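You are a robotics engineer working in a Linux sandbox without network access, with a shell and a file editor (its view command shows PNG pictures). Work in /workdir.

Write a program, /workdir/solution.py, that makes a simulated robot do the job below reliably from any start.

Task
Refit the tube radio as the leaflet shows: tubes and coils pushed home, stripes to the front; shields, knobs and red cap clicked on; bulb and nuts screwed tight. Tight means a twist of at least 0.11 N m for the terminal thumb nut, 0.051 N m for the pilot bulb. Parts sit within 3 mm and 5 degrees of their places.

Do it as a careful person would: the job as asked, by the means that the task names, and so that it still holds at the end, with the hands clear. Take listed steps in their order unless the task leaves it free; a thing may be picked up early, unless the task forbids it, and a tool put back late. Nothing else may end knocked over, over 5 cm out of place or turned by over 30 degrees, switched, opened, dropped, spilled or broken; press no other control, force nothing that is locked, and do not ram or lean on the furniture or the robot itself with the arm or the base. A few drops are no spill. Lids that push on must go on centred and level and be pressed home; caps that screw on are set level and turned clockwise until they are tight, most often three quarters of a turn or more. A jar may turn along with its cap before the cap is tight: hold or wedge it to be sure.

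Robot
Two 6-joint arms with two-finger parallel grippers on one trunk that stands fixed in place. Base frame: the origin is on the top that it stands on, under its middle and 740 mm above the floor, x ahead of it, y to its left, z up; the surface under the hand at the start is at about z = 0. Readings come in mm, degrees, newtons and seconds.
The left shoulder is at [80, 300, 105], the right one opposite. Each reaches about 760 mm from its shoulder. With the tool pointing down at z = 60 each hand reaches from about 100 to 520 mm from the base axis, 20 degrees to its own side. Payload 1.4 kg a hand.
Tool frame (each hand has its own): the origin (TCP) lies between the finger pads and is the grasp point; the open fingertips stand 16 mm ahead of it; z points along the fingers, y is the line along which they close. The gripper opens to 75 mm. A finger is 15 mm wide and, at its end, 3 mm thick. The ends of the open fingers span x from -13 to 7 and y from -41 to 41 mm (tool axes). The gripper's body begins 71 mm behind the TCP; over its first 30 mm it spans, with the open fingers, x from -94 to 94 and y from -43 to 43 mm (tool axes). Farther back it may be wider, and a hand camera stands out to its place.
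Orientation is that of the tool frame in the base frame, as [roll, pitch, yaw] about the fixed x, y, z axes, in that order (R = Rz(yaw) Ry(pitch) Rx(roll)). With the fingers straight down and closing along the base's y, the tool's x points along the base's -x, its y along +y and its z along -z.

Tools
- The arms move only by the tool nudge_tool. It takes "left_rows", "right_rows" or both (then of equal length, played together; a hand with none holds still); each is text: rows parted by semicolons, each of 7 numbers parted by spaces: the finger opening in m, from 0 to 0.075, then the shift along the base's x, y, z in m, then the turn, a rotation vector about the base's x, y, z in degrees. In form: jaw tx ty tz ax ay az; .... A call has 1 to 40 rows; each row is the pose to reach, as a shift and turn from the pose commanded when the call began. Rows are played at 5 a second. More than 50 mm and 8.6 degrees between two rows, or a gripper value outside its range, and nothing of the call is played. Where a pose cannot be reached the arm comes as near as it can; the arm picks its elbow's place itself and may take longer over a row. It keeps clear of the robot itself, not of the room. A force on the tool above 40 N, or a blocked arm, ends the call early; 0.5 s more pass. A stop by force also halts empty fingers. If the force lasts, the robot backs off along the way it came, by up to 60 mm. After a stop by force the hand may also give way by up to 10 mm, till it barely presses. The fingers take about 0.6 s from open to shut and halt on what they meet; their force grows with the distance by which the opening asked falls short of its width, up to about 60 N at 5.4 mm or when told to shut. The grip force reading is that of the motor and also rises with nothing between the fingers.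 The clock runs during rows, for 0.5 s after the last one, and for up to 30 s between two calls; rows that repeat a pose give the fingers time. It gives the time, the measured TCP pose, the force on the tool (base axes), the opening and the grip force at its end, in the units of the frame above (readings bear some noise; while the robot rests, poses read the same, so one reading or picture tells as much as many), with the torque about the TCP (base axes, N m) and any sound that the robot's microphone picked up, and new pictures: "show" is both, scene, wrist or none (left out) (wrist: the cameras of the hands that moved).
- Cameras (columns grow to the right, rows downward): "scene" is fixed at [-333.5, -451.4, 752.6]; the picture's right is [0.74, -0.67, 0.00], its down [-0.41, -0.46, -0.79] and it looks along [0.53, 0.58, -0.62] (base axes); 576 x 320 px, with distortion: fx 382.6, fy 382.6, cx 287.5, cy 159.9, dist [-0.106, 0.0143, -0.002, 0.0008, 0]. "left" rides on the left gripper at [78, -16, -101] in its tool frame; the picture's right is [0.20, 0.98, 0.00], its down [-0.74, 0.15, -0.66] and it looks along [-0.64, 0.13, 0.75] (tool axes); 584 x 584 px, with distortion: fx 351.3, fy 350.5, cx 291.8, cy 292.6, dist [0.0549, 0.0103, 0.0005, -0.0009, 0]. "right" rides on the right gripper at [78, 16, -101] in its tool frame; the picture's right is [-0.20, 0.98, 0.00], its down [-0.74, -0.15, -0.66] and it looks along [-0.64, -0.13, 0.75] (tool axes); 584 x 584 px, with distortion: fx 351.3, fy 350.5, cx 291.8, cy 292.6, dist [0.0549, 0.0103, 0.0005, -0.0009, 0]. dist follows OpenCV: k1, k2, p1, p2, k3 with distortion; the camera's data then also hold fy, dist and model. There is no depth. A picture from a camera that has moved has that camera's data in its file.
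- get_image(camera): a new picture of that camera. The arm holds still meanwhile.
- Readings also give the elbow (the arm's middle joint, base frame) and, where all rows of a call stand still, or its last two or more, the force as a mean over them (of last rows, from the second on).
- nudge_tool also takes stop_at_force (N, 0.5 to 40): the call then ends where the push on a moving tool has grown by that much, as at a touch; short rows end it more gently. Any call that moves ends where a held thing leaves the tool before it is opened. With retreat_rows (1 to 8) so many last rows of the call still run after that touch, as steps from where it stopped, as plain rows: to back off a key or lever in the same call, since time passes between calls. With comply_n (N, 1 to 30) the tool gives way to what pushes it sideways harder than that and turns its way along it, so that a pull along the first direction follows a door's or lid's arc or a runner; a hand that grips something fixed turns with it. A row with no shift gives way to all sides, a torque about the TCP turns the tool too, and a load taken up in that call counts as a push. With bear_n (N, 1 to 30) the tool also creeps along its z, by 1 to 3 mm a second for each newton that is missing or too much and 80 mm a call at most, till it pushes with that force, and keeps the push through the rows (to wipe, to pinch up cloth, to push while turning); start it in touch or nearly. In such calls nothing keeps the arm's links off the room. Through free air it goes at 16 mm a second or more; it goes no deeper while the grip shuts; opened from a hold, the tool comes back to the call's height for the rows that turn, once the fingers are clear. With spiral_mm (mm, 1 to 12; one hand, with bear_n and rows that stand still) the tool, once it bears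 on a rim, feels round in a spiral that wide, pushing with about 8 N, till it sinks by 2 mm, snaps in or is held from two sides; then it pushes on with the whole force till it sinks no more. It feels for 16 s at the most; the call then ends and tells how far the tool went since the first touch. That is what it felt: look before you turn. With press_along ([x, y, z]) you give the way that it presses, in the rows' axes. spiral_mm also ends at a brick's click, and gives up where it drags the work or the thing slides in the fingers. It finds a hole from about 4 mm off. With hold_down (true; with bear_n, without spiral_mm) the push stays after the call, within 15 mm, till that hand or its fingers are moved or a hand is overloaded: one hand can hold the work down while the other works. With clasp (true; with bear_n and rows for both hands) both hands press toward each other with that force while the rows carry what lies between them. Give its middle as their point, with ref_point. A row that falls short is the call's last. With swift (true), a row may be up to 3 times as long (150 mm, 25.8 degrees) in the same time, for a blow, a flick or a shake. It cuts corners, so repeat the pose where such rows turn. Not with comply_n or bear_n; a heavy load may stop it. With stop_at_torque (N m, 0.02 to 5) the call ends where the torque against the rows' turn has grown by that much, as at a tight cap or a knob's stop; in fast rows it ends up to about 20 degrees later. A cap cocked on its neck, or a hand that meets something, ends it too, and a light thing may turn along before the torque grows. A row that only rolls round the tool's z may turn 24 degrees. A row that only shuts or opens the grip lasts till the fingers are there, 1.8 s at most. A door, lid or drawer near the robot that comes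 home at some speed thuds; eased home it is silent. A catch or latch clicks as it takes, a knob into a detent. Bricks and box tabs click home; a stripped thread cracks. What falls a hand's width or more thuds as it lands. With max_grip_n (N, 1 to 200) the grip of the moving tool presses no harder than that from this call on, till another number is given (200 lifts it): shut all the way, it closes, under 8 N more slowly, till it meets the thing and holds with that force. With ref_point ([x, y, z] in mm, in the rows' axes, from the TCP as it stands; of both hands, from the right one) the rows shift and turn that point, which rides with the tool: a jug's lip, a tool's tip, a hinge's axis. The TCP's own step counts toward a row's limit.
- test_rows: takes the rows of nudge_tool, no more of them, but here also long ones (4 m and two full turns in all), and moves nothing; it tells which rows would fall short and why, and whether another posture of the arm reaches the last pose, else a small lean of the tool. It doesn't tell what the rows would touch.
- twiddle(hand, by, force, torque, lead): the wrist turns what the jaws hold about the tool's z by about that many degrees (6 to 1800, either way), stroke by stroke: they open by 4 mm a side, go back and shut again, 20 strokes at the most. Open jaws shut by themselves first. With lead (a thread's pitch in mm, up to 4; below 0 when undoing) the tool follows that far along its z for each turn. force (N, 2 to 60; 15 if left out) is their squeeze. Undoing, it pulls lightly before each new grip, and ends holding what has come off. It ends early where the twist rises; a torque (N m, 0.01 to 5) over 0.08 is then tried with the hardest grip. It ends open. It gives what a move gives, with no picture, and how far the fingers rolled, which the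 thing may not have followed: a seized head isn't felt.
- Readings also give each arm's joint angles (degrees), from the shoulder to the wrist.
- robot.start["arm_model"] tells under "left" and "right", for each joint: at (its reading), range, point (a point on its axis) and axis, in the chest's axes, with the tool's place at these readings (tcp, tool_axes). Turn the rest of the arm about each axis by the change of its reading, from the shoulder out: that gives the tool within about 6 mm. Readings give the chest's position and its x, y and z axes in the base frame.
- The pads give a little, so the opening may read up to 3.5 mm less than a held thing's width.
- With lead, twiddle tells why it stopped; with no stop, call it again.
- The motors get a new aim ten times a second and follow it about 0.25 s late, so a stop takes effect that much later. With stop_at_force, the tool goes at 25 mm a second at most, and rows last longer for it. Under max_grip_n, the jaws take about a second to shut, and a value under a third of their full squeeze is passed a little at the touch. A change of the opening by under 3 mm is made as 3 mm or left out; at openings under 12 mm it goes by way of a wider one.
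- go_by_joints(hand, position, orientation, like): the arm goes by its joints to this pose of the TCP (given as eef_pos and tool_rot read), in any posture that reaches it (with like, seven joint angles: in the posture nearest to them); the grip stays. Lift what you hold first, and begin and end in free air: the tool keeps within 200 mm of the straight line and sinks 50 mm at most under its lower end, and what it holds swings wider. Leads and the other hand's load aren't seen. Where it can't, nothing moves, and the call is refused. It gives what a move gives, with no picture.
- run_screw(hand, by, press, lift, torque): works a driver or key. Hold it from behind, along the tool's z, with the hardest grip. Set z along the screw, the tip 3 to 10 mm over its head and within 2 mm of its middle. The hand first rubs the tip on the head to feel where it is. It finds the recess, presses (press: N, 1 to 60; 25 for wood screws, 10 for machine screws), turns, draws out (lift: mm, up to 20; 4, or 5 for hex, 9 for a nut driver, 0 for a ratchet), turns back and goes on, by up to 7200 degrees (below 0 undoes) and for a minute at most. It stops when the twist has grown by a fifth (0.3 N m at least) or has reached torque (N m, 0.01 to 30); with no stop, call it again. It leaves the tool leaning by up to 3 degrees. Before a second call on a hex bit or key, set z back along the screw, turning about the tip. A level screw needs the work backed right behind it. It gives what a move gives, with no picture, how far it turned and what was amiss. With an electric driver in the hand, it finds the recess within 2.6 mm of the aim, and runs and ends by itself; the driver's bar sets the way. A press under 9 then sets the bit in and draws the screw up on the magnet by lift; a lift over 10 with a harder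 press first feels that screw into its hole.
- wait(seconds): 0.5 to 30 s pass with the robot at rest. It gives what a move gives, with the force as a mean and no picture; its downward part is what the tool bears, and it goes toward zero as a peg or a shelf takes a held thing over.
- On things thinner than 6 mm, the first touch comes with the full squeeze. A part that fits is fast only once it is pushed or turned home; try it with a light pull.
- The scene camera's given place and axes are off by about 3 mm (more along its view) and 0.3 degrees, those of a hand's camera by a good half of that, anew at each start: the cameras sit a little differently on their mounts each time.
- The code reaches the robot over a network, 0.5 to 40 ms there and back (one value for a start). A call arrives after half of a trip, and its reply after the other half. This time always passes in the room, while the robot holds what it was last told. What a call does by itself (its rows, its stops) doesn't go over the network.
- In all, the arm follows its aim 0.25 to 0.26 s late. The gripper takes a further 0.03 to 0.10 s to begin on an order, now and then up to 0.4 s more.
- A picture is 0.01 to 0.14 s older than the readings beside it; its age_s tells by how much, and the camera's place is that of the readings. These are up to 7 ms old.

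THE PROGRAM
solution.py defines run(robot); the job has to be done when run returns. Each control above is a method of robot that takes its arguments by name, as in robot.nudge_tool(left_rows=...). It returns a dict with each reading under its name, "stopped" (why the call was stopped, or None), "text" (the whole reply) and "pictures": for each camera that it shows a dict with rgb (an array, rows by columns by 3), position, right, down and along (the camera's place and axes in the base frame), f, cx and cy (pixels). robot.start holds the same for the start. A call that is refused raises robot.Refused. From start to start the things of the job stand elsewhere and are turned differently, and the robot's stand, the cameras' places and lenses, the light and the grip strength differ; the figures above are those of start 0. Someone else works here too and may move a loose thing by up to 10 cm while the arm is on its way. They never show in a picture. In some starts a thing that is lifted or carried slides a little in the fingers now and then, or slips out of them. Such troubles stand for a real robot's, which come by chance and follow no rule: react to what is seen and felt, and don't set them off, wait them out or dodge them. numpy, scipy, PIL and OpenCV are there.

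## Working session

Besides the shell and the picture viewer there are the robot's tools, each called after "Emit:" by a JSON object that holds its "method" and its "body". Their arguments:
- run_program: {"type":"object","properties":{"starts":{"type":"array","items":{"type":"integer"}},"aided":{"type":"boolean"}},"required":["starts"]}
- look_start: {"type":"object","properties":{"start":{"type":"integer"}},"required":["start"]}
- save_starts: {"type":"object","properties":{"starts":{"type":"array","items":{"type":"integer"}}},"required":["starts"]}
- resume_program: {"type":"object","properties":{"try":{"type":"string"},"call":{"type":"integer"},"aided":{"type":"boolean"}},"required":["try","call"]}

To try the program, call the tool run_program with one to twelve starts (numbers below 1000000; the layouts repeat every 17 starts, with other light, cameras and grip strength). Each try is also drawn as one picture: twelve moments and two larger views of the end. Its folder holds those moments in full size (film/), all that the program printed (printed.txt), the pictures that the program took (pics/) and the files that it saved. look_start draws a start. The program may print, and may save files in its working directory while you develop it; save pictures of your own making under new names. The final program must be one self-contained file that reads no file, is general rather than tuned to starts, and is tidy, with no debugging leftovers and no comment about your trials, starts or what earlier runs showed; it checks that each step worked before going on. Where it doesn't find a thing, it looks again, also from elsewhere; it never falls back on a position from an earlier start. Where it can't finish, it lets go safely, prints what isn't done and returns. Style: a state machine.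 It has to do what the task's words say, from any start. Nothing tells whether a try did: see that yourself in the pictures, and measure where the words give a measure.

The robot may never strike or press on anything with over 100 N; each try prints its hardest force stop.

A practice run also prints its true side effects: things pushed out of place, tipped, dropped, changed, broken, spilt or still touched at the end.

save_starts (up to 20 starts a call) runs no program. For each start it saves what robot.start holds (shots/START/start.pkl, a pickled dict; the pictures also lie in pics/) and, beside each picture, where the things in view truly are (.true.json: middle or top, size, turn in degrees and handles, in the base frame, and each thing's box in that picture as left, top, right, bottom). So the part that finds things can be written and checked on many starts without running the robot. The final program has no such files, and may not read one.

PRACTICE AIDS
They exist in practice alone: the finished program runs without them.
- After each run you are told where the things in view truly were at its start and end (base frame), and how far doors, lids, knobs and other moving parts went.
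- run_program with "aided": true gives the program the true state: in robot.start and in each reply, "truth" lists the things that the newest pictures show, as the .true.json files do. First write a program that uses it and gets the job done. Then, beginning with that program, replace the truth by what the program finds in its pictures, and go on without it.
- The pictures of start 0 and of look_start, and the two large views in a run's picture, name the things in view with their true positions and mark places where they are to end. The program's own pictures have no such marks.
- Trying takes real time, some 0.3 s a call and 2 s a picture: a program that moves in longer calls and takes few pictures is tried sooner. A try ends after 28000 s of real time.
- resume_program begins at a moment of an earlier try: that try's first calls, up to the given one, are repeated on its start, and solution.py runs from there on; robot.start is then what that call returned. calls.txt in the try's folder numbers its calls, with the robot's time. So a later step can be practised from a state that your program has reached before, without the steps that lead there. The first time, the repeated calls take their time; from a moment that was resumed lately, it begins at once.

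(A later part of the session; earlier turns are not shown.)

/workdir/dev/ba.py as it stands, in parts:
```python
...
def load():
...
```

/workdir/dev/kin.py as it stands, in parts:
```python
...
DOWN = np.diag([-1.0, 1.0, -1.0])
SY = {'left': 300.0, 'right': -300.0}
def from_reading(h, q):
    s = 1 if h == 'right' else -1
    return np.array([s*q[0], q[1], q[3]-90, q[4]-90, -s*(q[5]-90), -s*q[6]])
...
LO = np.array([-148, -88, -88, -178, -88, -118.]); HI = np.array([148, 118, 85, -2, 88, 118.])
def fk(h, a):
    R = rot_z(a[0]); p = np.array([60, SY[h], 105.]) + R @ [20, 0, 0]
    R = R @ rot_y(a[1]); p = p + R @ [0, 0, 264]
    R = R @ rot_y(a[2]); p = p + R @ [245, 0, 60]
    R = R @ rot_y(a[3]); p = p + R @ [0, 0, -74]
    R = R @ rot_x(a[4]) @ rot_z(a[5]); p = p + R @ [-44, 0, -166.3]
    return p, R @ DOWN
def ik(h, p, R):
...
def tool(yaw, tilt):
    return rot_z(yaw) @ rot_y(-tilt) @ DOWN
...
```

View /workdir/pics/m.png

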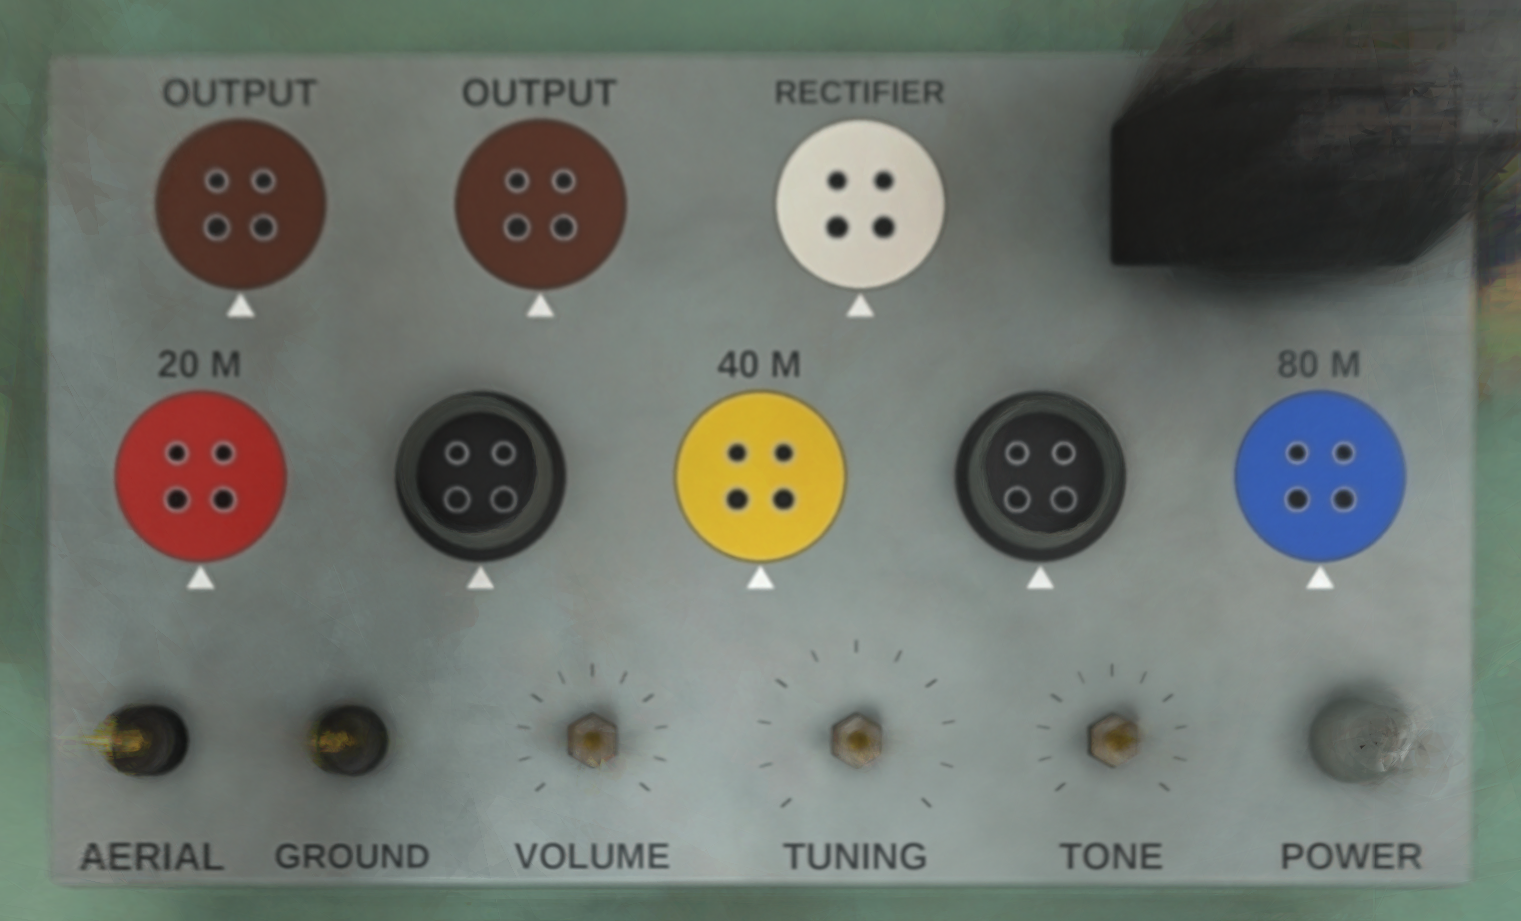

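```bash
cd /workdir/dev; cat > cal.py <<'EOF'
from ba import *
V=[v for v in pickle.load(open('V2.pkl','rb')) if v['n']>20]
rv=lambda w:Rotation.from_rotvec(w,degrees=True).as_matrix()
def chain(h,a,G=None):
    G=np.zeros((6,6)) if G is None else G
    R=np.eye(3);p=np.array([60,SY[h],64.]);P=[];A=[];Rs=[]
    for i,(f,ax,off) in enumerate(((rot_z,2,[20,0,41]),(rot_y,1,[0,0,264]),(rot_y,1,[245,0,60]),(rot_y,1,[0,0,-74]),(rot_x,0,[0,0,0]),(rot_z,2,[-44,0,-166.3]))):
        R=R@rv(G[i,3:]);p=p+R@G[i,:3]
        P.append(p);A.append(R[:,ax]);R=R@f(a[i]);p=p+R@off;Rs.append(R)
    return p,R@DOWN,np.array(P),np.array(A),Rs
def grav(h,a):
    p,R,P,A,Rs=chain(h,a)
    M=[(1,1.47,(P[1]+P[2])/2),(2,.98,P[2]+Rs[2]@[125,0,54]),(3,.47,P[3]+Rs[3]@[55,0,-55]),(4,.4,P[4]+Rs[4]@[0,0,-5]),(5,.7,P[4]+Rs[5]@[-15,0,-75])]
    return np.array([sum(A[j]@np.cross(c-P[j],[0,0,-9.81e-3*m]) for k,m,c in M if k>=j) for j in range(6)])
for v in V:
    h=v['h'];v['a']=from_reading(h,v['r'][h+'_joint angles']);v['p']=np.array(v['r'][h+'_eef_pos']);v['Rt']=Rotation.from_euler('xyz',v['r'][h+'_tool_rot'],degrees=True).as_matrix()
    v['a2']=ik(h,v['p'],v['Rt']);v['g']=grav(h,v['a'])
print(np.std([v['a']-v['a2'] for v in V],0))
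if __name__=='__main__':
 for s in (10,1):
  for h in SY:
    W=[v for v in V if v['s']==s and v['h']==h]
    mp=np.mean([v['Rt'].T@(v['c0']-v['p']) for v in W],0);mR=Rotation.from_matrix([v['Rt'].T@v['R0'] for v in W]).mean().as_matrix()
    print(s,h,mp,np.std([v['Rt'].T@(v['c0']-v['p']) for v in W],0),np.round(Rotation.from_matrix(mR).as_rotvec(degrees=True),3))
    for name,sg in (('off',(2,1e-4,1e-4,1e-4)),('off+grav',(2,.3,1e-4,1e-4)),('+back',(2,.3,1e-4,.3)),('+geom',(2,.3,1,1e-4))):
        sig=np.r_[[sg[0]]*6,[sg[1]]*6,[2]*3,[.2]*3,.01,np.tile([1,1,1,.3,.3,.3],6)*sg[2],[sg[3]]*6]
        def f(x,pr=True):
            E=[];prev=W[0]['a']
            for v in W:
                p,R=chain(h,v['a2']+x[:6]+x[6:12]*v['g']+x[55:]*np.sign(v['a']-prev),x[19:55].reshape(6,6))[:2];prev=v['a']
                Rt=v['R']@(rv(x[15:18])@mR).T;pt=v['c']+v['C']+[0,0,8+x[18]]-Rt@(mp+x[12:15])
                E.append(np.r_[pt-p,Rotation.from_matrix(Rt@R.T).as_rotvec(degrees=True)])
            return np.r_[(np.array(E)/[.5,.5,.5,.1,.1,.1]).ravel(),x/sig] if pr else np.array(E)
        x=np.zeros(len(sig))
        for it in range(2):
            e=f(x);J=np.array([(f(x+d)-e)/1e-4 for d in np.eye(len(x))*1e-4]).T;x-=np.linalg.lstsq(J,e,rcond=None)[0]
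        print('  ',name,np.sqrt((f(x,False)**2).mean(0)),'off',x[:6],'k',x[7:11],'mount',x[12:18],x[55:] if name=='+back' else '')
    print(x[19:55].reshape(6,6).round(1).tolist())
EOF
python3 cal.py
```

```text
[0.04 0.05 0.07 0.06 0.05 0.06]
10 left [  78.    -16.66 -100.57] [0.2  0.16 0.14] [-34.36 -27.95  74.75]
   off [0.78 0.7  1.14 0.32 0.24 0.16] off [ 0.88  0.22 -0.12  1.23 -1.13 -0.08] k [-0.  0.  0. -0.] mount [ 0.04 -0.56  2.16 -0.13  0.19  0.01] 
   off+grav [0.63 0.78 1.09 0.27 0.15 0.17] off [ 0.79  0.2  -1.15  0.93 -1.01 -0.  ] k [ 0.01  0.23  0.2  -0.96] mount [ 0.24 -0.52  1.46 -0.11 -0.01  0.01] 
   +back [0.6  0.74 1.08 0.26 0.15 0.13] off [ 0.76  0.27 -1.52  0.78 -1.    0.03] k [ 0.01  0.31  0.25 -1.09] mount [ 0.4  -0.52  0.89 -0.11 -0.05  0.01] [-0.08  0.06  0.04  0.08 -0.03  0.03]
   +geom [0.31 0.42 0.24 0.06 0.07 0.11] off [ 0.56  0.42  0.1   0.84 -1.33  0.3 ] k [0.04 0.07 0.44 0.41] mount [ 0.62  0.1   1.37 -0.07  0.04 -0.01] 
[[3.5, 1.2, -0.6, 0.1, -1.2, 0.0], [0.5, -0.1, -0.6, -0.0, 0.0, 0.0], [0.0, -0.1, -0.2, 0.0, 0.0, 0.2], [0.2, -0.1, 0.1, -0.1, 0.0, 0.1], [0.2, -0.1, 0.1, -0.0, 0.0, -0.3], [0.2, -0.3, -0.3, -0.0, 0.1, 0.0]]
10 right [  78.52   16.95 -100.95] [0.13 0.17 0.12] [-29.52 -36.21  96.89]
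   off [1.21 1.43 1.86 0.16 0.09 0.14] off [ 0.26  1.6  -1.76  3.21 -3.06  2.34] k [-0.  0.  0. -0.] mount [-0.14  2.65  4.48  0.06 -0.04 -0.08] 
   off+grav [1.03 1.25 1.05 0.22 0.12 0.15] off [ 0.28  1.85 -5.86  3.52 -3.11  2.33] k [-0.01  0.68 -0.3  -0.08] mount [-0.1   2.55  4.38 -0.   -0.05 -0.08] 
   +back [0.84 1.02 1.03 0.24 0.12 0.07] off [ 0.28  1.98 -5.61  3.42 -3.1   2.33] k [-0.02  0.64 -0.27 -0.22] mount [ 0.14  2.5   3.76  0.   -0.1  -0.08] [-0.13  0.04  0.05  0.   -0.02 -0.06]
   +geom [0.65 0.54 0.28 0.04 0.08 0.13] off [ 0.51 -0.27 -0.94  2.81 -2.75  1.97] k [0.04 0.16 0.21 0.26] mount [-0.48  1.68  3.25 -0.08  0.01 -0.05] 
[[5.0, 1.3, -1.5, -0.2, -0.3, 0.0], [1.9, 0.4, -1.5, 0.2, -0.0, 0.0], [0.0, 0.4, -0.4, 0.1, -0.0, -0.3], [1.1, 0.4, 0.5, -0.1, 0.1, 0.0], [0.6, 0.4, 0.9, -0.1, 0.1, 0.3], [0.6, 0.5, -0.8, -0.1, 0.0, 0.0]]
1 left [  77.99  -16.6  -100.52] [0.16 0.18 0.15] [-34.35 -27.96  74.73]
   off [1.24 1.88 1.85 0.24 0.18 0.16] off [ 1.15  2.01 -2.2   3.95  0.32 -1.8 ] k [-0.  0.  0.  0.] mount [ 0.66 -1.17  6.75 -0.25  0.1   0.04] 
   off+grav [1.18 1.86 1.37 0.27 0.2  0.16] off [ 1.13  2.24 -5.81  4.12  0.33 -1.77] k [-0.05  0.65 -0.39  0.19] mount [ 0.66 -1.25  6.58 -0.26  0.16  0.03] 
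   +back [1.11 1.66 1.34 0.27 0.2  0.11] off [ 1.06  2.28 -6.29  3.84  0.34 -1.73] k [-0.05  0.78 -0.35  0.07] mount [ 0.84 -1.18  5.36 -0.23  0.15  0.03] [-0.17  0.04  0.02  0.07 -0.04  0.02]
   +geom [0.34 0.61 0.27 0.08 0.05 0.09] off [ 0.07 -0.08  0.24  2.69  0.13 -0.87] k [0.05 0.11 0.34 0.26] mount [ 0.06 -0.43  1.23 -0.09  0.06  0.02] 
[[10.8, 0.5, -0.9, 0.2, -0.7, 0.0], [1.1, -0.2, -0.9, 0.1, -0.0, 0.0], [-0.0, -0.2, 0.0, -0.2, 0.0, 0.4], [0.5, -0.2, 0.3, 0.1, 0.1, 0.1], [0.5, -0.2, 1.1, 0.0, 0.1, -0.2], [0.5, -0.3, -0.3, 0.0, 0.2, -0.0]]
1 right [  78.53   16.93 -100.99] [0.18 0.14 0.14] [-29.51 -36.25  96.84]
   off [0.76 1.08 1.13 0.16 0.12 0.14] off [-0.95  1.43 -1.49  3.24  0.16  4.  ] k [-0.  0.  0.  0.] mount [-1.33 -0.61  3.38  0.27 -0.15 -0.03] 
   off+grav [0.68 1.05 0.77 0.2  0.12 0.13] off [-0.98  1.74 -2.19  3.2   0.25  4.02] k [-0.04  0.1   0.15  0.44] mount [-1.19 -0.7   3.62  0.29 -0.07 -0.03] 
   +back [0.56 0.88 0.76 0.2  0.11 0.1 ] off [-1.    1.79 -2.45  3.2   0.26  4.03] k [-0.04  0.14  0.2   0.42] mount [-1.2  -0.71  3.7   0.29 -0.08 -0.03] [-0.11  0.03  0.02  0.03 -0.01  0.01]
   +geom [0.52 0.52 0.26 0.05 0.07 0.1 ] off [-0.24 -0.08 -0.03  2.69  0.1   3.35] k [ 0.03 -0.02  0.3   0.37] mount [-1.14 -1.    1.55  0.1  -0.1  -0.01] 
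[[5.9, 0.2, -0.9, -0.1, -0.1, -0.0], [1.2, 0.2, -0.9, 0.1, -0.0, -0.0], [-0.0, 0.2, -0.5, 0.1, -0.0, -0.3], [0.4, 0.2, 0.3, 0.0, 0.1, -0.0], [0.2, 0.2, -0.1, 0.0, 0.1, 0.3], [0.2, 0.7, -0.3, 0.0, -0.0, 0.1]]
```

```bash
cd /workdir/dev; cat > cal2.py <<'EOF'
from cal import *
import sys
for s in (10,1):
  for h in SY:
    W=[v for v in V if v['s']==s and v['h']==h]
    mp=np.mean([v['Rt'].T@(v['c0']-v['p']) for v in W],0);mR=Rotation.from_matrix([v['Rt'].T@v['R0'] for v in W]).mean().as_matrix()
    print(s,h)
    for name,sg in (('base',(3,.4,1e-4,.2,1)),('geom',(3,.4,1,.2,1))):
        G=np.tile([1,1,1,.3,.3,.3],6)*sg[2];G[:6]=[15,15,15,sg[4],sg[4],1e-4]
        sig=np.r_[[sg[0]]*6,[sg[1]]*6,[2]*3,[.2]*3,.01,G,[sg[3]]*6]
        def f(x,pr=True):
            E=[];prev=W[0]['a']
            for v in W:
                p,R=chain(h,v['a2']+x[:6]+x[6:12]*v['g']+x[55:]*np.sign(v['a']-prev),x[19:55].reshape(6,6))[:2];prev=v['a']
                Rt=v['R']@(rv(x[15:18])@mR).T;pt=v['c']+v['C']+[0,0,8+x[18]]-Rt@(mp+x[12:15])
                E.append(np.r_[pt-p,Rotation.from_matrix(Rt@R.T).as_rotvec(degrees=True)])
            return np.r_[(np.array(E)/[.3,.3,.3,.07,.07,.07]).ravel(),x/sig] if pr else np.array(E)
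        x=np.zeros(len(sig))
        for it in range(2):
            e=f(x);J=np.array([(f(x+d)-e)/1e-4 for d in np.eye(len(x))*1e-4]).T;x-=np.linalg.lstsq(J,e,rcond=None)[0]
        print('  ',name,np.sqrt((f(x,False)**2).mean(0)),'off',x[:6],'k',x[7:11],'\n      mount',x[12:18],'bl',x[55:],'base',x[19:24])
EOF
python3 cal2.py
```

```text
[0.04 0.05 0.07 0.06 0.05 0.06]
10 left
   base [0.2  0.22 0.18 0.05 0.07 0.05] off [ 0.57  0.73  0.28  0.88 -1.63  0.4 ] k [0.04 0.04 0.49 0.89] 
      mount [ 0.9   0.14  0.37 -0.07  0.08 -0.01] bl [-0.11 -0.   -0.01 -0.02  0.   -0.01] base [ 5.34  1.12 -2.03  0.08 -1.55]
   geom [0.19 0.21 0.17 0.05 0.07 0.05] off [ 0.6   0.6   0.41  0.83 -1.63  0.38] k [0.05 0.04 0.53 0.84] 
      mount [ 0.92  0.16  0.24 -0.07  0.08 -0.01] bl [-0.12  0.   -0.   -0.02 -0.   -0.01] base [ 5.19  1.16 -1.55  0.07 -1.5 ]
10 right
   base [0.24 0.19 0.19 0.05 0.07 0.04] off [ 0.63  0.31 -1.09  3.43 -2.67  1.88] k [0.04 0.1  0.17 0.62] 
      mount [-0.02  1.39  1.26 -0.09 -0.01 -0.04] bl [-0.12 -0.01 -0.01 -0.03 -0.03  0.01] base [ 9.71  4.36 -6.01  0.1  -0.84]
   geom [0.2  0.16 0.19 0.04 0.07 0.04] off [ 0.54  0.11 -0.97  3.3  -2.62  1.89] k [0.04 0.1  0.17 0.55] 
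      mount [-0.02  1.43  0.92 -0.09 -0.   -0.04] bl [-0.12 -0.   -0.   -0.02 -0.02  0.01] base [ 9.03  4.01 -5.95 -0.01 -0.73]
1 left
   base [0.18 0.3  0.18 0.06 0.05 0.05] off [ 0.01  0.28  0.39  3.15 -0.13 -0.61] k [0.05 0.06 0.49 0.75] 
      mount [-0.   -0.31 -1.05 -0.06  0.07  0.01] bl [-0.1  -0.01 -0.01 -0.01 -0.   -0.01] base [14.87 -0.48 -3.79  0.11 -1.2 ]
   geom [0.17 0.29 0.16 0.06 0.05 0.05] off [-0.05  0.24  0.42  3.08 -0.14 -0.68] k [0.04 0.05 0.37 0.62] 
      mount [-0.03 -0.23 -0.83 -0.08  0.06  0.01] bl [-0.09 -0.01 -0.01 -0.02  0.   -0.01] base [14.81 -0.09 -4.33  0.17 -1.16]
1 right
   base [0.24 0.25 0.16 0.05 0.06 0.05] off [-0.19  0.28 -0.46  2.95  0.41  3.18] k [0.04 0.05 0.27 0.9 ] 
      mount [-1.09 -1.07  1.07  0.04 -0.09  0.  ] bl [-0.1  -0.02 -0.02 -0.01 -0.02 -0.01] base [ 9.52  1.46 -3.71  0.14 -0.67]
   geom [0.21 0.22 0.15 0.04 0.06 0.05] off [-0.19  0.08 -0.11  2.82  0.35  3.11] k [0.04 0.01 0.3  0.8 ] 
      mount [-1.09 -1.04  0.69  0.03 -0.09  0.  ] bl [-0.1  -0.01 -0.01 -0.02 -0.01 -0.01] base [ 9.18  1.18 -3.31  0.05 -0.57]
```

```bash
cd /workdir/dev; cat > an1.py <<'EOF'
from cal import *
L=pickle.load(open('/workdir/runs/004_start1/log.pkl','rb'))
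for h,a,r,_ in L[20:36]:
    p,R=fk(h,a);Rt=Rotation.from_euler('xyz',r[h+'_tool_rot'],degrees=True).as_matrix()
    q=from_reading(h,r[h+'_joint angles']);pp,_,P,A,_=chain(h,q);F=np.array(r[h+'_ft_force']);T=np.array(r[h+'_ft_torque'])
    tau=np.array([A[j]@(np.cross((pp-P[j])/1000,F)+T) for j in range(6)])
    print(np.round(r[h+'_eef_pos']-p,1),Rotation.from_matrix(Rt@R.T).as_rotvec(degrees=True).round(1),(q-a).round(1),tau,r[h+'_width'],r[h+'_grip_force'])
EOF
python3 an1.py
```

```text
[0.04 0.05 0.07 0.06 0.05 0.06]
[-1.2 -1.2 -1.2] [-0.3  0.2 -0.1] [-0.3 -0.1  0.2 -0.2 -0.3  0.2] [-0.08  0.11 -0.1  -0.14  0.01 -0.05] 75.0 0.1
[ 0.6 -0.9 -2.1] [ 0.3  0.2 -0.3] [-0.   0.4  0.3 -0.2 -0.  -0.2] [ 0.02  0.38  0.55  0.09 -0.01 -0.03] 75.0 0.0
[ 0.7 -2.5 -0.8] [-0.  -0.1 -0.3] [-0.6  0.1  0.1 -0.4  0.2  0.4] [-0.15 -0.33 -0.67 -0.31  0.   -0.06] 75.0 0.1
[0.4 0.5 0.2] [ 0.2 -0.1 -0.5] [-0.   0.3 -0.3  0.3  0.1 -0.6] [-0.08 -0.01 -0.17 -0.1  -0.14  0.05] 75.0 0.0
[ 1.2 -0.5 -0.8] [ 0.  -0.3 -0.4] [-0.1  0.2  0.1 -0.5  0.  -0.3] [-0.12  0.03  0.01 -0.05 -0.04 -0.02] 75.0 0.0
[ 0.4 -0.5 -0.4] [ 0.  -0.  -0.1] [-0.   0.2 -0.1 -0.1 -0.  -0.1] [ 0.09  0.1   0.1  -0.03  0.1  -0.03] 75.0 0.0
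[ 1.2  1.3 -0.7] [-0.3 -0.   0.2] [ 0.3 -0.2  0.5 -0.4 -0.2 -0.1] [-0.08 -0.57 -0.5  -0.06  0.05  0.01] 75.0 0.1
[-0.5  1.  -1.1] [ 0.2  0.1 -0.1] [ 0.2 -0.   0.2  0.1  0.1 -0.4] [-0.08  0.02  0.12  0.02  0.   -0.05] 75.0 0.0
[ 0.4 -0.7 -0.2] [-0.1  0.   0.3] [-0.1 -0.   0.1 -0.1 -0.1  0.4] [0.37 0.11 0.14 0.02 0.25 0.01] 75.0 0.0
[ 0.1 -0.1  1.1] [-0.1  0.1  0.2] [ 0.   0.1 -0.4  0.3 -0.2  0.3] [ 0.02  0.12  0.33  0.24 -0.12  0.06] 75.0 0.2
[ 0.7 -0.8  1.2] [-0.1  0.1 -0.1] [ 0.1  0.2 -0.5  0.3 -0.2 -0.1] [0.15 0.13 0.41 0.29 0.01 0.06] 60.0 0.1
[ 0.8 -0.7  1.2] [-0.1  0.1 -0.1] [ 0.1  0.2 -0.5  0.3 -0.2 -0.1] [ 0.05 -0.15  0.03  0.14  0.06  0.01] 45.0 0.0
[ 0.4 -0.9  1.2] [-0.1  0.1 -0.1] [ 0.   0.2 -0.5  0.3 -0.2 -0. ] [ 0.44  0.25  0.37  0.15  0.12 -0.01] 30.0 0.0
[ 0.6 -0.8  1.3] [-0.1  0.1  0. ] [ 0.1  0.2 -0.5  0.3 -0.2 -0.1] [ 0.12 -0.11  0.03  0.11  0.06  0.03] 15.0 0.0
[ 0.7 -0.7  1.3] [-0.1  0.1  0. ] [ 0.1  0.2 -0.5  0.3 -0.2 -0.1] [-0.07 -0.07 -0.1  -0.05 -0.   -0.  ] 0.0 43.7
[ 0.5 -0.8  1.2] [-0.1  0.1  0. ] [ 0.   0.2 -0.5  0.3 -0.2 -0. ] [ 0.25  0.16  0.18  0.04  0.08 -0.  ] 75.0 0.0
```

```bash
cd /workdir/dev && cat > exlib.py <<'EOF'
import os, time, pickle, sys
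np.set_printoptions(precision=1, suppress=True, linewidth=170)
class Ex:
    def __init__(s, robot):
        s.robot = robot; s.log = []; s.f = open('log.txt', 'w'); s.jaw = {h: 75 for h in SY}; s.r = robot.start
        s.cmd = {h: s.pose(h) for h in SY}
    def pr(s, *a): print(*a, file=s.f, flush=True)
    def pose(s, h): return np.array(s.r[h+'_eef_pos']), Rotation.from_euler('xyz', s.r[h+'_tool_rot'], degrees=True).as_matrix()
    def rows(s, h, poses, **kw):
        for k in range(0, len(poses), 40):
            p0, R0 = s.cmd[h]
            rows = [' '.join('%.5f' % v for v in [s.jaw[h]/1000, *(p-p0)/1000, *Rotation.from_matrix(R @ R0.T).as_rotvec(degrees=True)]) for p, R in poses[k:k+40]]
            s.r = s.robot.nudge_tool(**{h+'_rows': ';'.join(rows)}, **kw); s.cmd[h] = poses[k:k+40][-1]
    def go(s, h, a):
        a0 = ik(h, *s.cmd[h]); n = 1
        while True:
            P = [fk(h, a0+(a-a0)*t) for t in np.linspace(0, 1, n+1)]
            if all(np.linalg.norm(x[0]-y[0]) < 45 and Rotation.from_matrix(x[1] @ y[1].T).magnitude() < .14 for x, y in zip(P, P[1:])): break
            n += 1
        s.rows(h, P[1:]+P[-1:])
    def to(s, h, p, R): s.go(h, ik(h, np.array(p, float), R))
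    def lin(s, h, d, n=1, **kw):
        p, R = s.cmd[h]; s.rows(h, [(p+np.array(d)*(i+1)/n, R) for i in range(n)], **kw)
    def rep(s, h, tag):
        p, R = s.pose(h); c = s.cmd[h]
        s.pr(tag, s.r['clock'], 'p', p, 'e', p-c[0], Rotation.from_matrix(R @ c[1].T).as_rotvec(degrees=True), 'F', s.r[h+'_ft_force'], s.r[h+'_ft_torque'], s.r['stopped'] or '')
    def pic(s, h): s.log.append((h, ik(h, *s.cmd[h]), s.r, s.robot.get_image(camera=h)))
    def save(s): pickle.dump(s.log, open('log.pkl', 'wb'))
EOF
cat > ex3.py <<'EOF'
def run(robot):
    E = Ex(robot); h = 'right'
    E.to(h, [260, -330, 100], tool(0, 0)); E.rep(h, 'arrive')
    for i in range(4): E.lin(h, [0, 0, 0]); E.rep(h, 'hold1')
    for i in range(2): E.lin(h, [0, 0, 0], 10); E.rep(h, 'hold10')
    for d in ([.5, 0, 0], [0, .5, 0]):
        for i in range(4): E.lin(h, d); E.rep(h, str(d))
    for i in range(3): E.lin(h, [0, 0, -5], 5); E.rep(h, 'down5')
    E.jaw[h] = 0
    for tilt in (0, 35):
        E.to(h, [280, -330, 60], tool(0, tilt)); E.lin(h, [0, 0, -35], 4); E.rep(h, 'above')
        for i in range(10):
            E.lin(h, [0, 0, -3], 2); E.rep(h, 'press')
            if E.r['stopped']: break
        E.lin(h, [0, 0, 0], 10); E.rep(h, 'hold10')
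        E.lin(h, [0, 0, 30], 6); E.rep(h, 'up')
        E.lin(h, [0, 0, 0], 10, bear_n=25); E.rep(h, 'bear25'); E.pr(E.r['text'][:200].split('clock')[0])
        E.lin(h, [0, 0, 0], 2); E.rep(h, 'hold')
        E.lin(h, [0, 0, 30], 6); E.rep(h, 'up'); E.cmd[h] = E.pose(h)
        E.lin(h, [0, 0, -50], 20, stop_at_force=6); E.rep(h, 'touch'); E.cmd[h] = E.pose(h)
        E.lin(h, [0, 0, 30], 6); E.rep(h, 'up'); E.cmd[h] = E.pose(h)
EOF
sed '/^if __name__/,$d' kin.py | cat - exlib.py ex3.py > ../solution.py
```

```text
(no output)
```

Emit:
{"method": "run_program", "body": {"starts": [1], "aided": true}}

```text
start 1: the program ran to its end; ended at 70 s after 55 calls; force stops 1, the hardest at 41 N; side effects: none; picture: runs/005_start1/film.png
truly, at the start (base frame, mm): terminal thumb nut middle [542.0, 453.0, 7.0], turned 67.0 degrees; terminal thumb nut middle [83.0, 487.0, 7.0], turned -76.0 degrees; pilot bulb middle [235.0, -122.0, 8.0], turned 73.0 degrees; red bulb cap middle [344.0, -388.0, 14.0], turned 7.0 degrees; red coil middle [359.0, -177.0, 41.0], turned -91.0 degrees; yellow coil middle [480.0, -286.0, 17.0], turned -89.0 degrees; blue coil middle [360.0, -117.0, 41.0], turned -91.0 degrees; slim tube middle [279.0, 474.0, 50.0], turned -97.0 degrees; slim tube middle [270.0, 405.0, 50.0], turned -97.0 degrees; tube shield middle [99.0, -10.0, 20.0], turned 110.0 degrees; tube shield middle [104.0, 129.0, 20.0], turned -37.0 degrees; power tube middle [352.0, 501.0, 62.0], turned -97.0 degrees; power tube middle [336.0, 362.0, 62.0], turned -97.0 degrees; rectifier tube middle [344.0, 431.0, 63.0], turned -97.0 degrees; tube holder middle [309.0, 435.0, 10.0], turned -97.0 degrees; coil holder middle [359.0, -202.0, 10.0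], turned -91.0 degrees
truly, at the end (base frame, mm): terminal thumb nut middle [542.0, 453.0, 7.0], turned 67.0 degrees; terminal thumb nut middle [83.0, 487.0, 7.0], turned -76.0 degrees; red bulb cap middle [344.0, -388.0, 14.0], turned 7.0 degrees; small knob middle [282.0, -182.0, 10.0], turned 164.0 degrees; red coil middle [359.0, -177.0, 41.0], turned -91.0 degrees; yellow coil middle [480.0, -286.0, 17.0], turned -89.0 degrees; blue coil middle [360.0, -117.0, 41.0], turned -91.0 degrees; slim tube middle [279.0, 474.0, 50.0], turned -97.0 degrees; slim tube middle [270.0, 405.0, 50.0], turned -97.0 degrees; tube shield middle [99.0, -10.0, 20.0], turned 110.0 degrees; tube shield middle [104.0, 129.0, 20.0], turned -37.0 degrees; power tube middle [352.0, 501.0, 62.0], turned -97.0 degrees; power tube middle [336.0, 362.0, 62.0], turned -97.0 degrees; rectifier tube middle [344.0, 431.0, 63.0], turned -97.0 degrees; tube holder middle [309.0, 435.0, 10.0], turned -97.0 degrees; coil holder middle [359.0, -202.0, 10.0], turned -91.0 degrees
```

```bash
cd /workdir/runs; cat $(ls -d * | tail -1)/log.txt
```

```text
arrive 1.6 p [ 261.1 -331.4   99.9] e [ 1.1 -1.4 -0.1] [ 0.2  0.4 -0.2] F [0.4, -0.1, -0.3] [-0.01, 0.0, -0.02] 
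hold1 2.3 p [ 261.1 -331.3   99.9] e [ 1.1 -1.3 -0.1] [ 0.2  0.4 -0.2] F [1.0, 0.0, 1.2] [0.03, 0.02, 0.0] 
hold1 3.0 p [ 261.1 -331.3   99.9] e [ 1.1 -1.3 -0.1] [ 0.2  0.4 -0.2] F [2.2, -0.4, 1.4] [0.0, 0.01, 0.02] 
hold1 3.8 p [ 261.1 -331.3   99.9] e [ 1.1 -1.3 -0.1] [ 0.2  0.4 -0.2] F [1.9, -0.4, 1.2] [0.02, 0.01, 0.0] 
hold1 4.5 p [ 261.1 -331.3   99.9] e [ 1.1 -1.3 -0.1] [ 0.2  0.4 -0.2] F [0.5, 0.6, 0.5] [0.0, 0.0, -0.04] 
hold10 7.0 p [ 261.1 -331.3   99.9] e [ 1.1 -1.3 -0.1] [ 0.2  0.4 -0.2] F [1.0, 0.4, 0.8] [-0.02, 0.02, 0.01] 
hold10 9.6 p [ 261.1 -331.3   99.9] e [ 1.1 -1.3 -0.1] [ 0.2  0.4 -0.2] F [1.3, -0.2, 0.2] [0.01, 0.01, 0.01] 
[0.5, 0, 0] 10.3 p [ 261.1 -331.4   99.9] e [ 0.6 -1.4 -0.1] [ 0.2  0.4 -0.2] F [0.0, 0.1, 0.7] [0.02, -0.01, -0.01] 
[0.5, 0, 0] 11.0 p [ 261.  -331.4   99.9] e [ 0.  -1.4 -0.1] [ 0.2  0.4 -0.2] F [-0.3, 0.7, -0.6] [-0.01, 0.03, -0.02] 
[0.5, 0, 0] 11.8 p [ 261.2 -331.1  100.1] e [-0.3 -1.1  0.1] [ 0.2  0.4 -0.2] F [-0.4, -0.2, -0.5] [0.02, 0.0, -0.01] 
[0.5, 0, 0] 12.5 p [ 261.2 -331.1  100.1] e [-0.8 -1.1  0.1] [ 0.2  0.4 -0.2] F [-0.1, 0.6, -0.9] [-0.01, 0.02, 0.01] 
[0, 0.5, 0] 13.2 p [ 262.2 -330.3   99.8] e [ 0.2 -0.8 -0.2] [ 0.1  0.2 -0.1] F [1.0, -1.1, 1.4] [0.03, 0.03, 0.05] 
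[0, 0.5, 0] 14.0 p [ 262.1 -330.2   99.9] e [ 0.1 -1.2 -0.1] [ 0.1  0.3 -0.2] F [0.4, -0.7, 0.3] [-0.01, -0.03, 0.02] 
[0, 0.5, 0] 14.7 p [ 262.3 -329.    99.9] e [ 0.3 -0.5 -0.1] [ 0.1  0.3 -0.2] F [-0.2, -1.4, 0.4] [-0.02, 0.0, 0.0] 
[0, 0.5, 0] 15.4 p [ 262.3 -328.7   99.9] e [ 0.3 -0.7 -0.1] [ 0.1  0.3 -0.2] F [-0.9, -0.8, -0.7] [0.04, 0.02, 0.08] 
down5 17.0 p [ 262.9 -328.    97.1] e [0.9 0.  2.1] [ 0.1 -0.  -0.2] F [0.5, -0.5, 0.5] [-0.03, 0.05, 0.01] 
down5 18.5 p [ 262.3 -327.8   91.8] e [0.3 0.2 1.8] [ 0.1  0.1 -0.3] F [-0.4, 0.0, 0.7] [-0.01, 0.0, -0.02] 
down5 20.1 p [ 262.7 -328.1   86.7] e [ 0.7 -0.1  1.7] [ 0.1 -0.2 -0.1] F [-0.6, 0.2, -0.1] [0.02, 0.01, -0.03] 
above 22.8 p [ 282.1 -329.6   26.9] e [2.1 0.4 1.9] [ 0.1 -0.2  0.1] F [-0.6, 0.6, 0.8] [-0.05, 0.03, 0.03] 
press 23.8 p [ 280.5 -329.8   22.9] e [0.5 0.2 0.9] [ 0.1 -0.3  0. ] F [1.0, -0.3, 1.6] [0.02, 0.03, 0.03] 
press 24.7 p [ 280.1 -330.    20.6] e [0.1 0.  1.6] [ 0.1 -0.2  0. ] F [-0.2, -0.8, 0.9] [0.04, -0.01, 0.02] 
press 25.6 p [ 280.2 -330.    17. ] e [0.2 0.  1. ] [ 0.1 -0.4  0. ] F [-0.3, -0.1, 0.1] [0.04, 0.02, 0.03] 
press 26.6 p [ 281.  -330.    15.4] e [1.  0.  2.4] [ 0.1 -0.4  0. ] F [1.9, -1.2, 5.2] [-0.05, -0.05, 0.05] 
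press 27.5 p [ 281.1 -330.2   15.3] e [ 1.1 -0.2  5.3] [ 0.1 -0.4  0. ] F [0.5, -0.6, 4.4] [-0.01, -0.05, 0.0] 
press 28.5 p [ 281.1 -330.4   15.1] e [ 1.1 -0.4  8.1] [ 0.1 -0.5  0. ] F [0.1, 0.5, 6.9] [-0.01, -0.03, -0.03] 
press 29.4 p [ 281.2 -330.    14.7] e [ 1.2  0.  10.7] [ 0.1 -0.5  0. ] F [0.6, 0.1, 9.8] [-0.02, -0.03, 0.04] 
press 30.3 p [ 281.3 -329.8   14.5] e [ 1.3  0.2 13.5] [ 0.  -0.5 -0. ] F [0.6, -0.2, 12.8] [-0.03, -0.04, 0.07] 
press 31.3 p [ 281.2 -330.4   14.3] e [ 1.2 -0.4 16.3] [-0.  -0.5 -0.1] F [1.7, -0.3, 15.2] [-0.04, -0.11, -0.02] 
press 32.2 p [ 281.2 -330.4   14.1] e [ 1.2 -0.4 19.1] [-0.  -0.5 -0.1] F [0.7, 0.7, 19.1] [0.0, -0.03, -0.03] 
hold10 34.7 p [ 281.2 -330.5   14.2] e [ 1.2 -0.5 19.2] [-0.  -0.5 -0.1] F [1.3, 0.2, 18.5] [0.05, -0.08, -0.02] 
up 36.5 p [ 279.2 -330.    22.5] e [-0.8  0.  -2.5] [ 0.1  0.2 -0.1] F [0.1, 0.4, -1.1] [0.0, -0.06, -0.03] 
bear25 39.0 p [ 281.4 -330.4   13.7] e [  1.4  -0.4 -11.3] [ 0.  -0.7  0. ] F [-0.8, 0.3, 23.4] [0.03, -0.09, -0.02] 

hold 40.0 p [ 281.4 -330.4   13.7] e [  1.4  -0.4 -11.3] [ 0.  -0.7  0. ] F [-0.1, 0.3, 22.7] [0.05, -0.11, -0.02] 
up 41.7 p [ 279.1 -329.8   16.7] e [ -0.9   0.2 -38.3] [ 0.1 -0.1  0. ] F [-1.5, 0.0, -0.9] [-0.02, -0.03, 0.02] 
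touch 43.0 p [ 278.2 -330.2   16.2] e [-0.9 -0.4 49.5] [ 0.   0.3 -0.1] F [-0.9, -0.4, 1.1] [0.0, 0.05, -0.02] stopped in row 4 (right hand): the force on the tool changed by as much as was asked; the commanded pose now lies on the row's line, as far along as the tool got
up 44.8 p [ 278.1 -329.4   43.6] e [-0.1  0.8 -2.6] [0.  0.1 0.1] F [0.6, -0.7, -2.0] [-0.01, -0.04, 0.05] 
above 47.9 p [ 281.3 -331.3   26.9] e [ 1.3 -1.3  1.9] [-0.1 -0.1 -0.3] F [0.7, -0.2, 1.5] [0.04, 0.05, -0.01] 
press 48.8 p [ 282.2 -331.5   24.9] e [ 2.2 -1.5  2.9] [-0.1 -0.2 -0.3] F [-0.3, 0.2, 1.4] [-0.02, 0.03, 0.02] 
press 49.7 p [ 282.2 -330.9   23.6] e [ 2.2 -0.9  4.6] [-0.1 -0.4 -0.2] F [-1.9, -0.6, 3.2] [-0.02, 0.05, 0.04] 
press 50.6 p [ 281.9 -331.3   23.3] e [ 1.9 -1.3  7.3] [-0.1 -0.4 -0.3] F [-4.2, 0.0, 6.2] [-0.02, 0.01, -0.02] 
press 51.6 p [ 281.8 -330.8   23.3] e [ 1.8 -0.8 10.3] [-0.1 -0.4 -0.2] F [-4.2, 0.1, 9.8] [0.03, 0.13, 0.03] 
press 52.5 p [ 281.6 -330.8   22.9] e [ 1.6 -0.8 12.9] [-0.2 -0.6 -0.2] F [-6.5, -1.8, 15.7] [0.1, 0.22, 0.11] 
press 53.5 p [ 280.9 -330.3   20.9] e [ 0.9 -0.3 13.9] [-0.  -0.2 -0.2] F [-9.7, 0.5, 17.4] [0.05, 0.12, 0.06] 
press 54.4 p [ 280.8 -330.4   20.4] e [ 0.8 -0.4 16.4] [-0.  -0.1 -0.3] F [-13.9, -0.2, 23.0] [0.04, 0.23, 0.06] 
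press 55.3 p [ 280.7 -330.5   20.3] e [ 0.7 -0.5 19.3] [-0.  -0.1 -0.3] F [-15.3, 0.0, 27.9] [-0.02, 0.3, 0.0] 
press 56.5 p [ 278.  -329.1   23.2] e [-2.   0.9 25.2] [ 0.7  0.2 -0.1] F [-2.7, 2.0, 3.7] [-0.01, 0.09, 0.0] stopped in row 2 (right hand): the force on the tool passed its limit at 41 N (the readings are from after the stop); the commanded pose is now the measured one
hold10 59.1 p [ 278.1 -329.    23.2] e [-1.9  1.  25.2] [ 0.6  0.2 -0.2] F [-4.5, 0.9, 3.9] [-0.02, 0.13, -0.01] 
up 60.8 p [ 279.5 -330.5   48.8] e [-0.5 -0.5 20.8] [ 0.2 -0.  -0.4] F [-0.1, -0.3, -1.4] [0.0, -0.01, -0.04] 
bear25 63.3 p [ 299.3 -330.6   19.8] e [19.3 -0.6 -8.2] [ 0.2  0.9 -0.4] F [-14.1, -0.1, 18.4] [0.05, 0.14, 0.04] 

hold 64.3 p [ 299.2 -330.6   19.8] e [19.2 -0.6 -8.2] [ 0.2  0.9 -0.4] F [-15.3, -0.2, 18.7] [0.04, 0.21, 0.02] 
up 66.0 p [ 307.  -332.8   38.3] e [ 27.   -2.8 -19.7] [ 0.   0.1 -0.4] F [0.9, 1.1, -0.3] [-0.03, -0.01, -0.03] 
touch 68.5 p [ 308.2 -331.5   23.4] e [ 1.2  1.3 35.1] [ 0.1 -0.2  0.1] F [0.3, 0.9, 0.5] [0.0, 0.05, 0.01] stopped in row 10 (right hand): the force on the tool changed by as much as was asked; the commanded pose now lies on the row's line, as far along as the tool got
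up 70.2 p [ 306.5 -331.5   53.2] e [-1.7  0.  -0.2] [ 0.   0.1 -0. ] F [0.7, 0.9, -0.7] [0.04, -0.03, -0.02] 
```

```bash
cd /workdir/dev && cat > ex4.py <<'EOF'
VIEWS = [('left', [83, 487, 60], 83, 0), ('left', [83, 487, 45], 120, 0), ('left', [83, 490, 70], 20, 30),
 ('left', [230, 470, 180], 20, 20), ('left', [270, 405, 160], -7, 15), ('left', [336, 362, 165], -7, 25), ('left', [344, 431, 165], -7, 30), ('left', [344, 431, 200], -7, 30),
 ('left', [320, 320, 165], 83, 30), ('left', [330, 545, 165], -70, 30), ('left', [230, 300, 200], -20, 20), ('left', [104, 129, 120], -75, 0), ('left', [104, 129, 120], -127, 0), ('left', [104, 129, 120], -20, 0), ('left', [230, 300, 200], 0, 20),
 ('right', [344, -388, 75], 0, 0), ('right', [344, -388, 60], 83, 0), ('right', [344, -388, 65], -83, 20), ('right', [470, -286, 85], 0, 10), ('right', [480, -286, 85], 70, 10), ('right', [480, -286, 85], -70, 10),
 ('right', [359, -177, 125], 0, 0), ('right', [359, -177, 125], 0, 30), ('right', [282, -182, 110], 0, 0), ('right', [282, -182, 60], 0, 0), ('right', [282, -182, 70], 0, 30), ('right', [235, -125, 70], 90, 0), ('right', [235, -125, 45], 90, 0), ('right', [235, -135, 75], -10, 20), ('right', [235, -250, 200], 0, 20)]
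def run(robot):
    E = Ex(robot)
    E.lin('left', [-30, 0, 60], 4)
    for h, p, y, t in VIEWS:
        E.to(h, p, tool(y, t)); E.pic(h)
    E.to('right', [300, -130, 250], tool(90, 45))
    for a5 in (-115, -70, -25, 20, 65, 110):
        E.go('left', np.array([-40, 5, -12, -6, 0, a5])); E.pic('right')
    E.to('right', [280, -200, 260], tool(90, 45))
    for a5 in (90, 0):
        E.go('left', np.array([-20, -5, 0, -6, -70, a5])); E.pic('right')
    E.save()
if __name__ == '__main__':
    for h, p, y, t in VIEWS:
        a = ik(h, np.array(p, float), tool(y, t))
        if a is None or np.any(a < LO) or np.any(a > HI): print(h, p, y, t, a)
EOF
sed '/^if __name__/,$d' kin.py | cat - exlib.py ex4.py > ../solution.py; python3 ../solution.py
cat > an2.py <<'EOF'
from cal import *
h='right'
for tilt,p,e,w,F,T in ((0,[281.2,-330.5,14.2],[1.2,-.5,19.2],[0,-.5,-.1],[1.3,.2,18.5],[.05,-.08,-.02]),(0,[281.2,-330,14.7],[1.2,0,10.7],[0.1,-.5,0],[.6,.1,9.8],[0,-.03,0]),(35,[280.7,-330.5,20.3],[.7,-.5,19.3],[0,-.1,-.3],[-15.3,0,27.9],[0,.3,0]),(35,[281.8,-330.8,23.3],[1.8,-.8,10.3],[0,-.4,-.2],[-4.2,0,9.8],[0,.13,0])):
    p=np.array(p);a=ik(h,p,rv(w)@tool(0,tilt));c=ik(h,p-e,tool(0,tilt));pp,_,P,A,_=chain(h,a)
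    tau=np.array([A[j]@(np.cross((pp-P[j])/1000,F)+T) for j in range(6)]);print((a-c)[1:4],tau[1:4],(tau/np.radians(a-c))[1:4])
EOF
python3 an2.py
```

```text
left [330, 545, 165] -70 30 [  48.5   32.7  -36.4   19.   -26.1 -122. ]
[0.04 0.05 0.07 0.06 0.05 0.06]
[-2.43 -2.39  4.32] [-3.95 -3.92  0.39] [93.15 94.17  5.19]
[-1.4  -1.31  2.22] [-2.07 -2.04  0.24] [84.85 89.43  6.14]
[-2.71 -3.55  6.15] [-4.08 -4.39  0.83] [86.21 70.82  7.7 ]
[-1.13 -1.85  2.58] [-1.53 -1.92  0.04] [77.76 59.28  0.99]
```

```bash
cd /workdir/dev && sed -i "s/('left', \[330, 545, 165\], -70, 30), /('left', [330, 520, 165], -40, 25), /" ex4.py && sed '/^if __name__/,$d' kin.py | cat - exlib.py ex4.py > ../solution.py; python3 ../solution.py
```

```text
(no output)
```

Emit:
{"method": "run_program", "body": {"starts": [1], "aided": true}}

```text
start 1: the program ran to its end; ended at 98 s after 79 calls; force stops 0; side effects: none; picture: runs/006_start1/film.png
truly, at the start (base frame, mm): terminal thumb nut middle [542.0, 453.0, 7.0], turned 67.0 degrees; terminal thumb nut middle [83.0, 487.0, 7.0], turned -76.0 degrees; pilot bulb middle [235.0, -122.0, 8.0], turned 73.0 degrees; red bulb cap middle [344.0, -388.0, 14.0], turned 7.0 degrees; red coil middle [359.0, -177.0, 41.0], turned -91.0 degrees; yellow coil middle [480.0, -286.0, 17.0], turned -89.0 degrees; blue coil middle [360.0, -117.0, 41.0], turned -91.0 degrees; slim tube middle [279.0, 474.0, 50.0], turned -97.0 degrees; slim tube middle [270.0, 405.0, 50.0], turned -97.0 degrees; tube shield middle [99.0, -10.0, 20.0], turned 110.0 degrees; tube shield middle [104.0, 129.0, 20.0], turned -37.0 degrees; power tube middle [352.0, 501.0, 62.0], turned -97.0 degrees; power tube middle [336.0, 362.0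, 62.0], turned -97.0 degrees; rectifier tube middle [344.0, 431.0, 63.0], turned -97.0 degrees; tube holder middle [309.0, 435.0, 10.0], turned -97.0 degrees; coil holder middle [359.0, -202.0, 10.0], turned -91.0 degrees
truly, at the end (base frame, mm): terminal thumb nut middle [542.0, 453.0, 7.0], turned 67.0 degrees; terminal thumb nut middle [83.0, 487.0, 7.0], turned -76.0 degrees; pilot bulb middle [235.0, -122.0, 8.0], turned 73.0 degrees; red bulb cap middle [437.0, -408.0, 14.0], turned 87.0 degrees; large knob middle [422.0, 15.0, 10.0], turned -144.0 degrees; red coil middle [359.0, -177.0, 41.0], turned -91.0 degrees; yellow coil middle [480.0, -286.0, 17.0], turned -89.0 degrees; blue coil middle [360.0, -117.0, 41.0], turned -91.0 degrees; slim tube middle [279.0, 474.0, 50.0], turned -97.0 degrees; slim tube middle [270.0, 405.0, 50.0], turned -97.0 degrees; tube shield middle [99.0, -10.0, 20.0], turned 110.0 degrees; tube shield middle [104.0, 129.0, 20.0], turned -37.0 degrees; power tube middle [352.0, 501.0, 62.0], turned -97.0 degrees; power tube middle [336.0, 362.0, 62.0], turned -97.0 degrees; rectifier tube middle [344.0, 431.0, 63.0], turned -97.0 degrees; coil holder middle [359.0, -202.0, 10.0], turned -91.0 degrees
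```

```bash
cd /workdir/dev; cat > ml.py <<'EOF'
import pickle,cv2,numpy as np,sys,glob
L=pickle.load(open(glob.glob(f'/workdir/runs/{sys.argv[1]}*/log.pkl')[0],'rb'));cols=int(sys.argv[2]);sc=float(sys.argv[3]);c=[int(v) for v in sys.argv[4].split(',')]
ims=[]
for i in map(int,sys.argv[5:]):
    im=cv2.resize(L[i][3]['pictures'][L[i][0]]['rgb'][::-1,::-1,::-1][c[1]:c[3],c[0]:c[2]],None,fx=sc,fy=sc,interpolation=cv2.INTER_CUBIC);cv2.putText(im,str(i),(3,14),0,.5,(0,255,255),1);ims.append(im)
while len(ims)%cols: ims.append(ims[0]*0)
cv2.imwrite('/workdir/pics/m.png',np.vstack([np.hstack(ims[i:i+cols]) for i in range(0,len(ims),cols)]))
EOF
python3 ml.py 006 4 1.1 90,250,500,584 1 2 3 4 5 6 7 8 9 11 12 16 17 18 19 20 22 25 27 28
```

```text
(no output)
```

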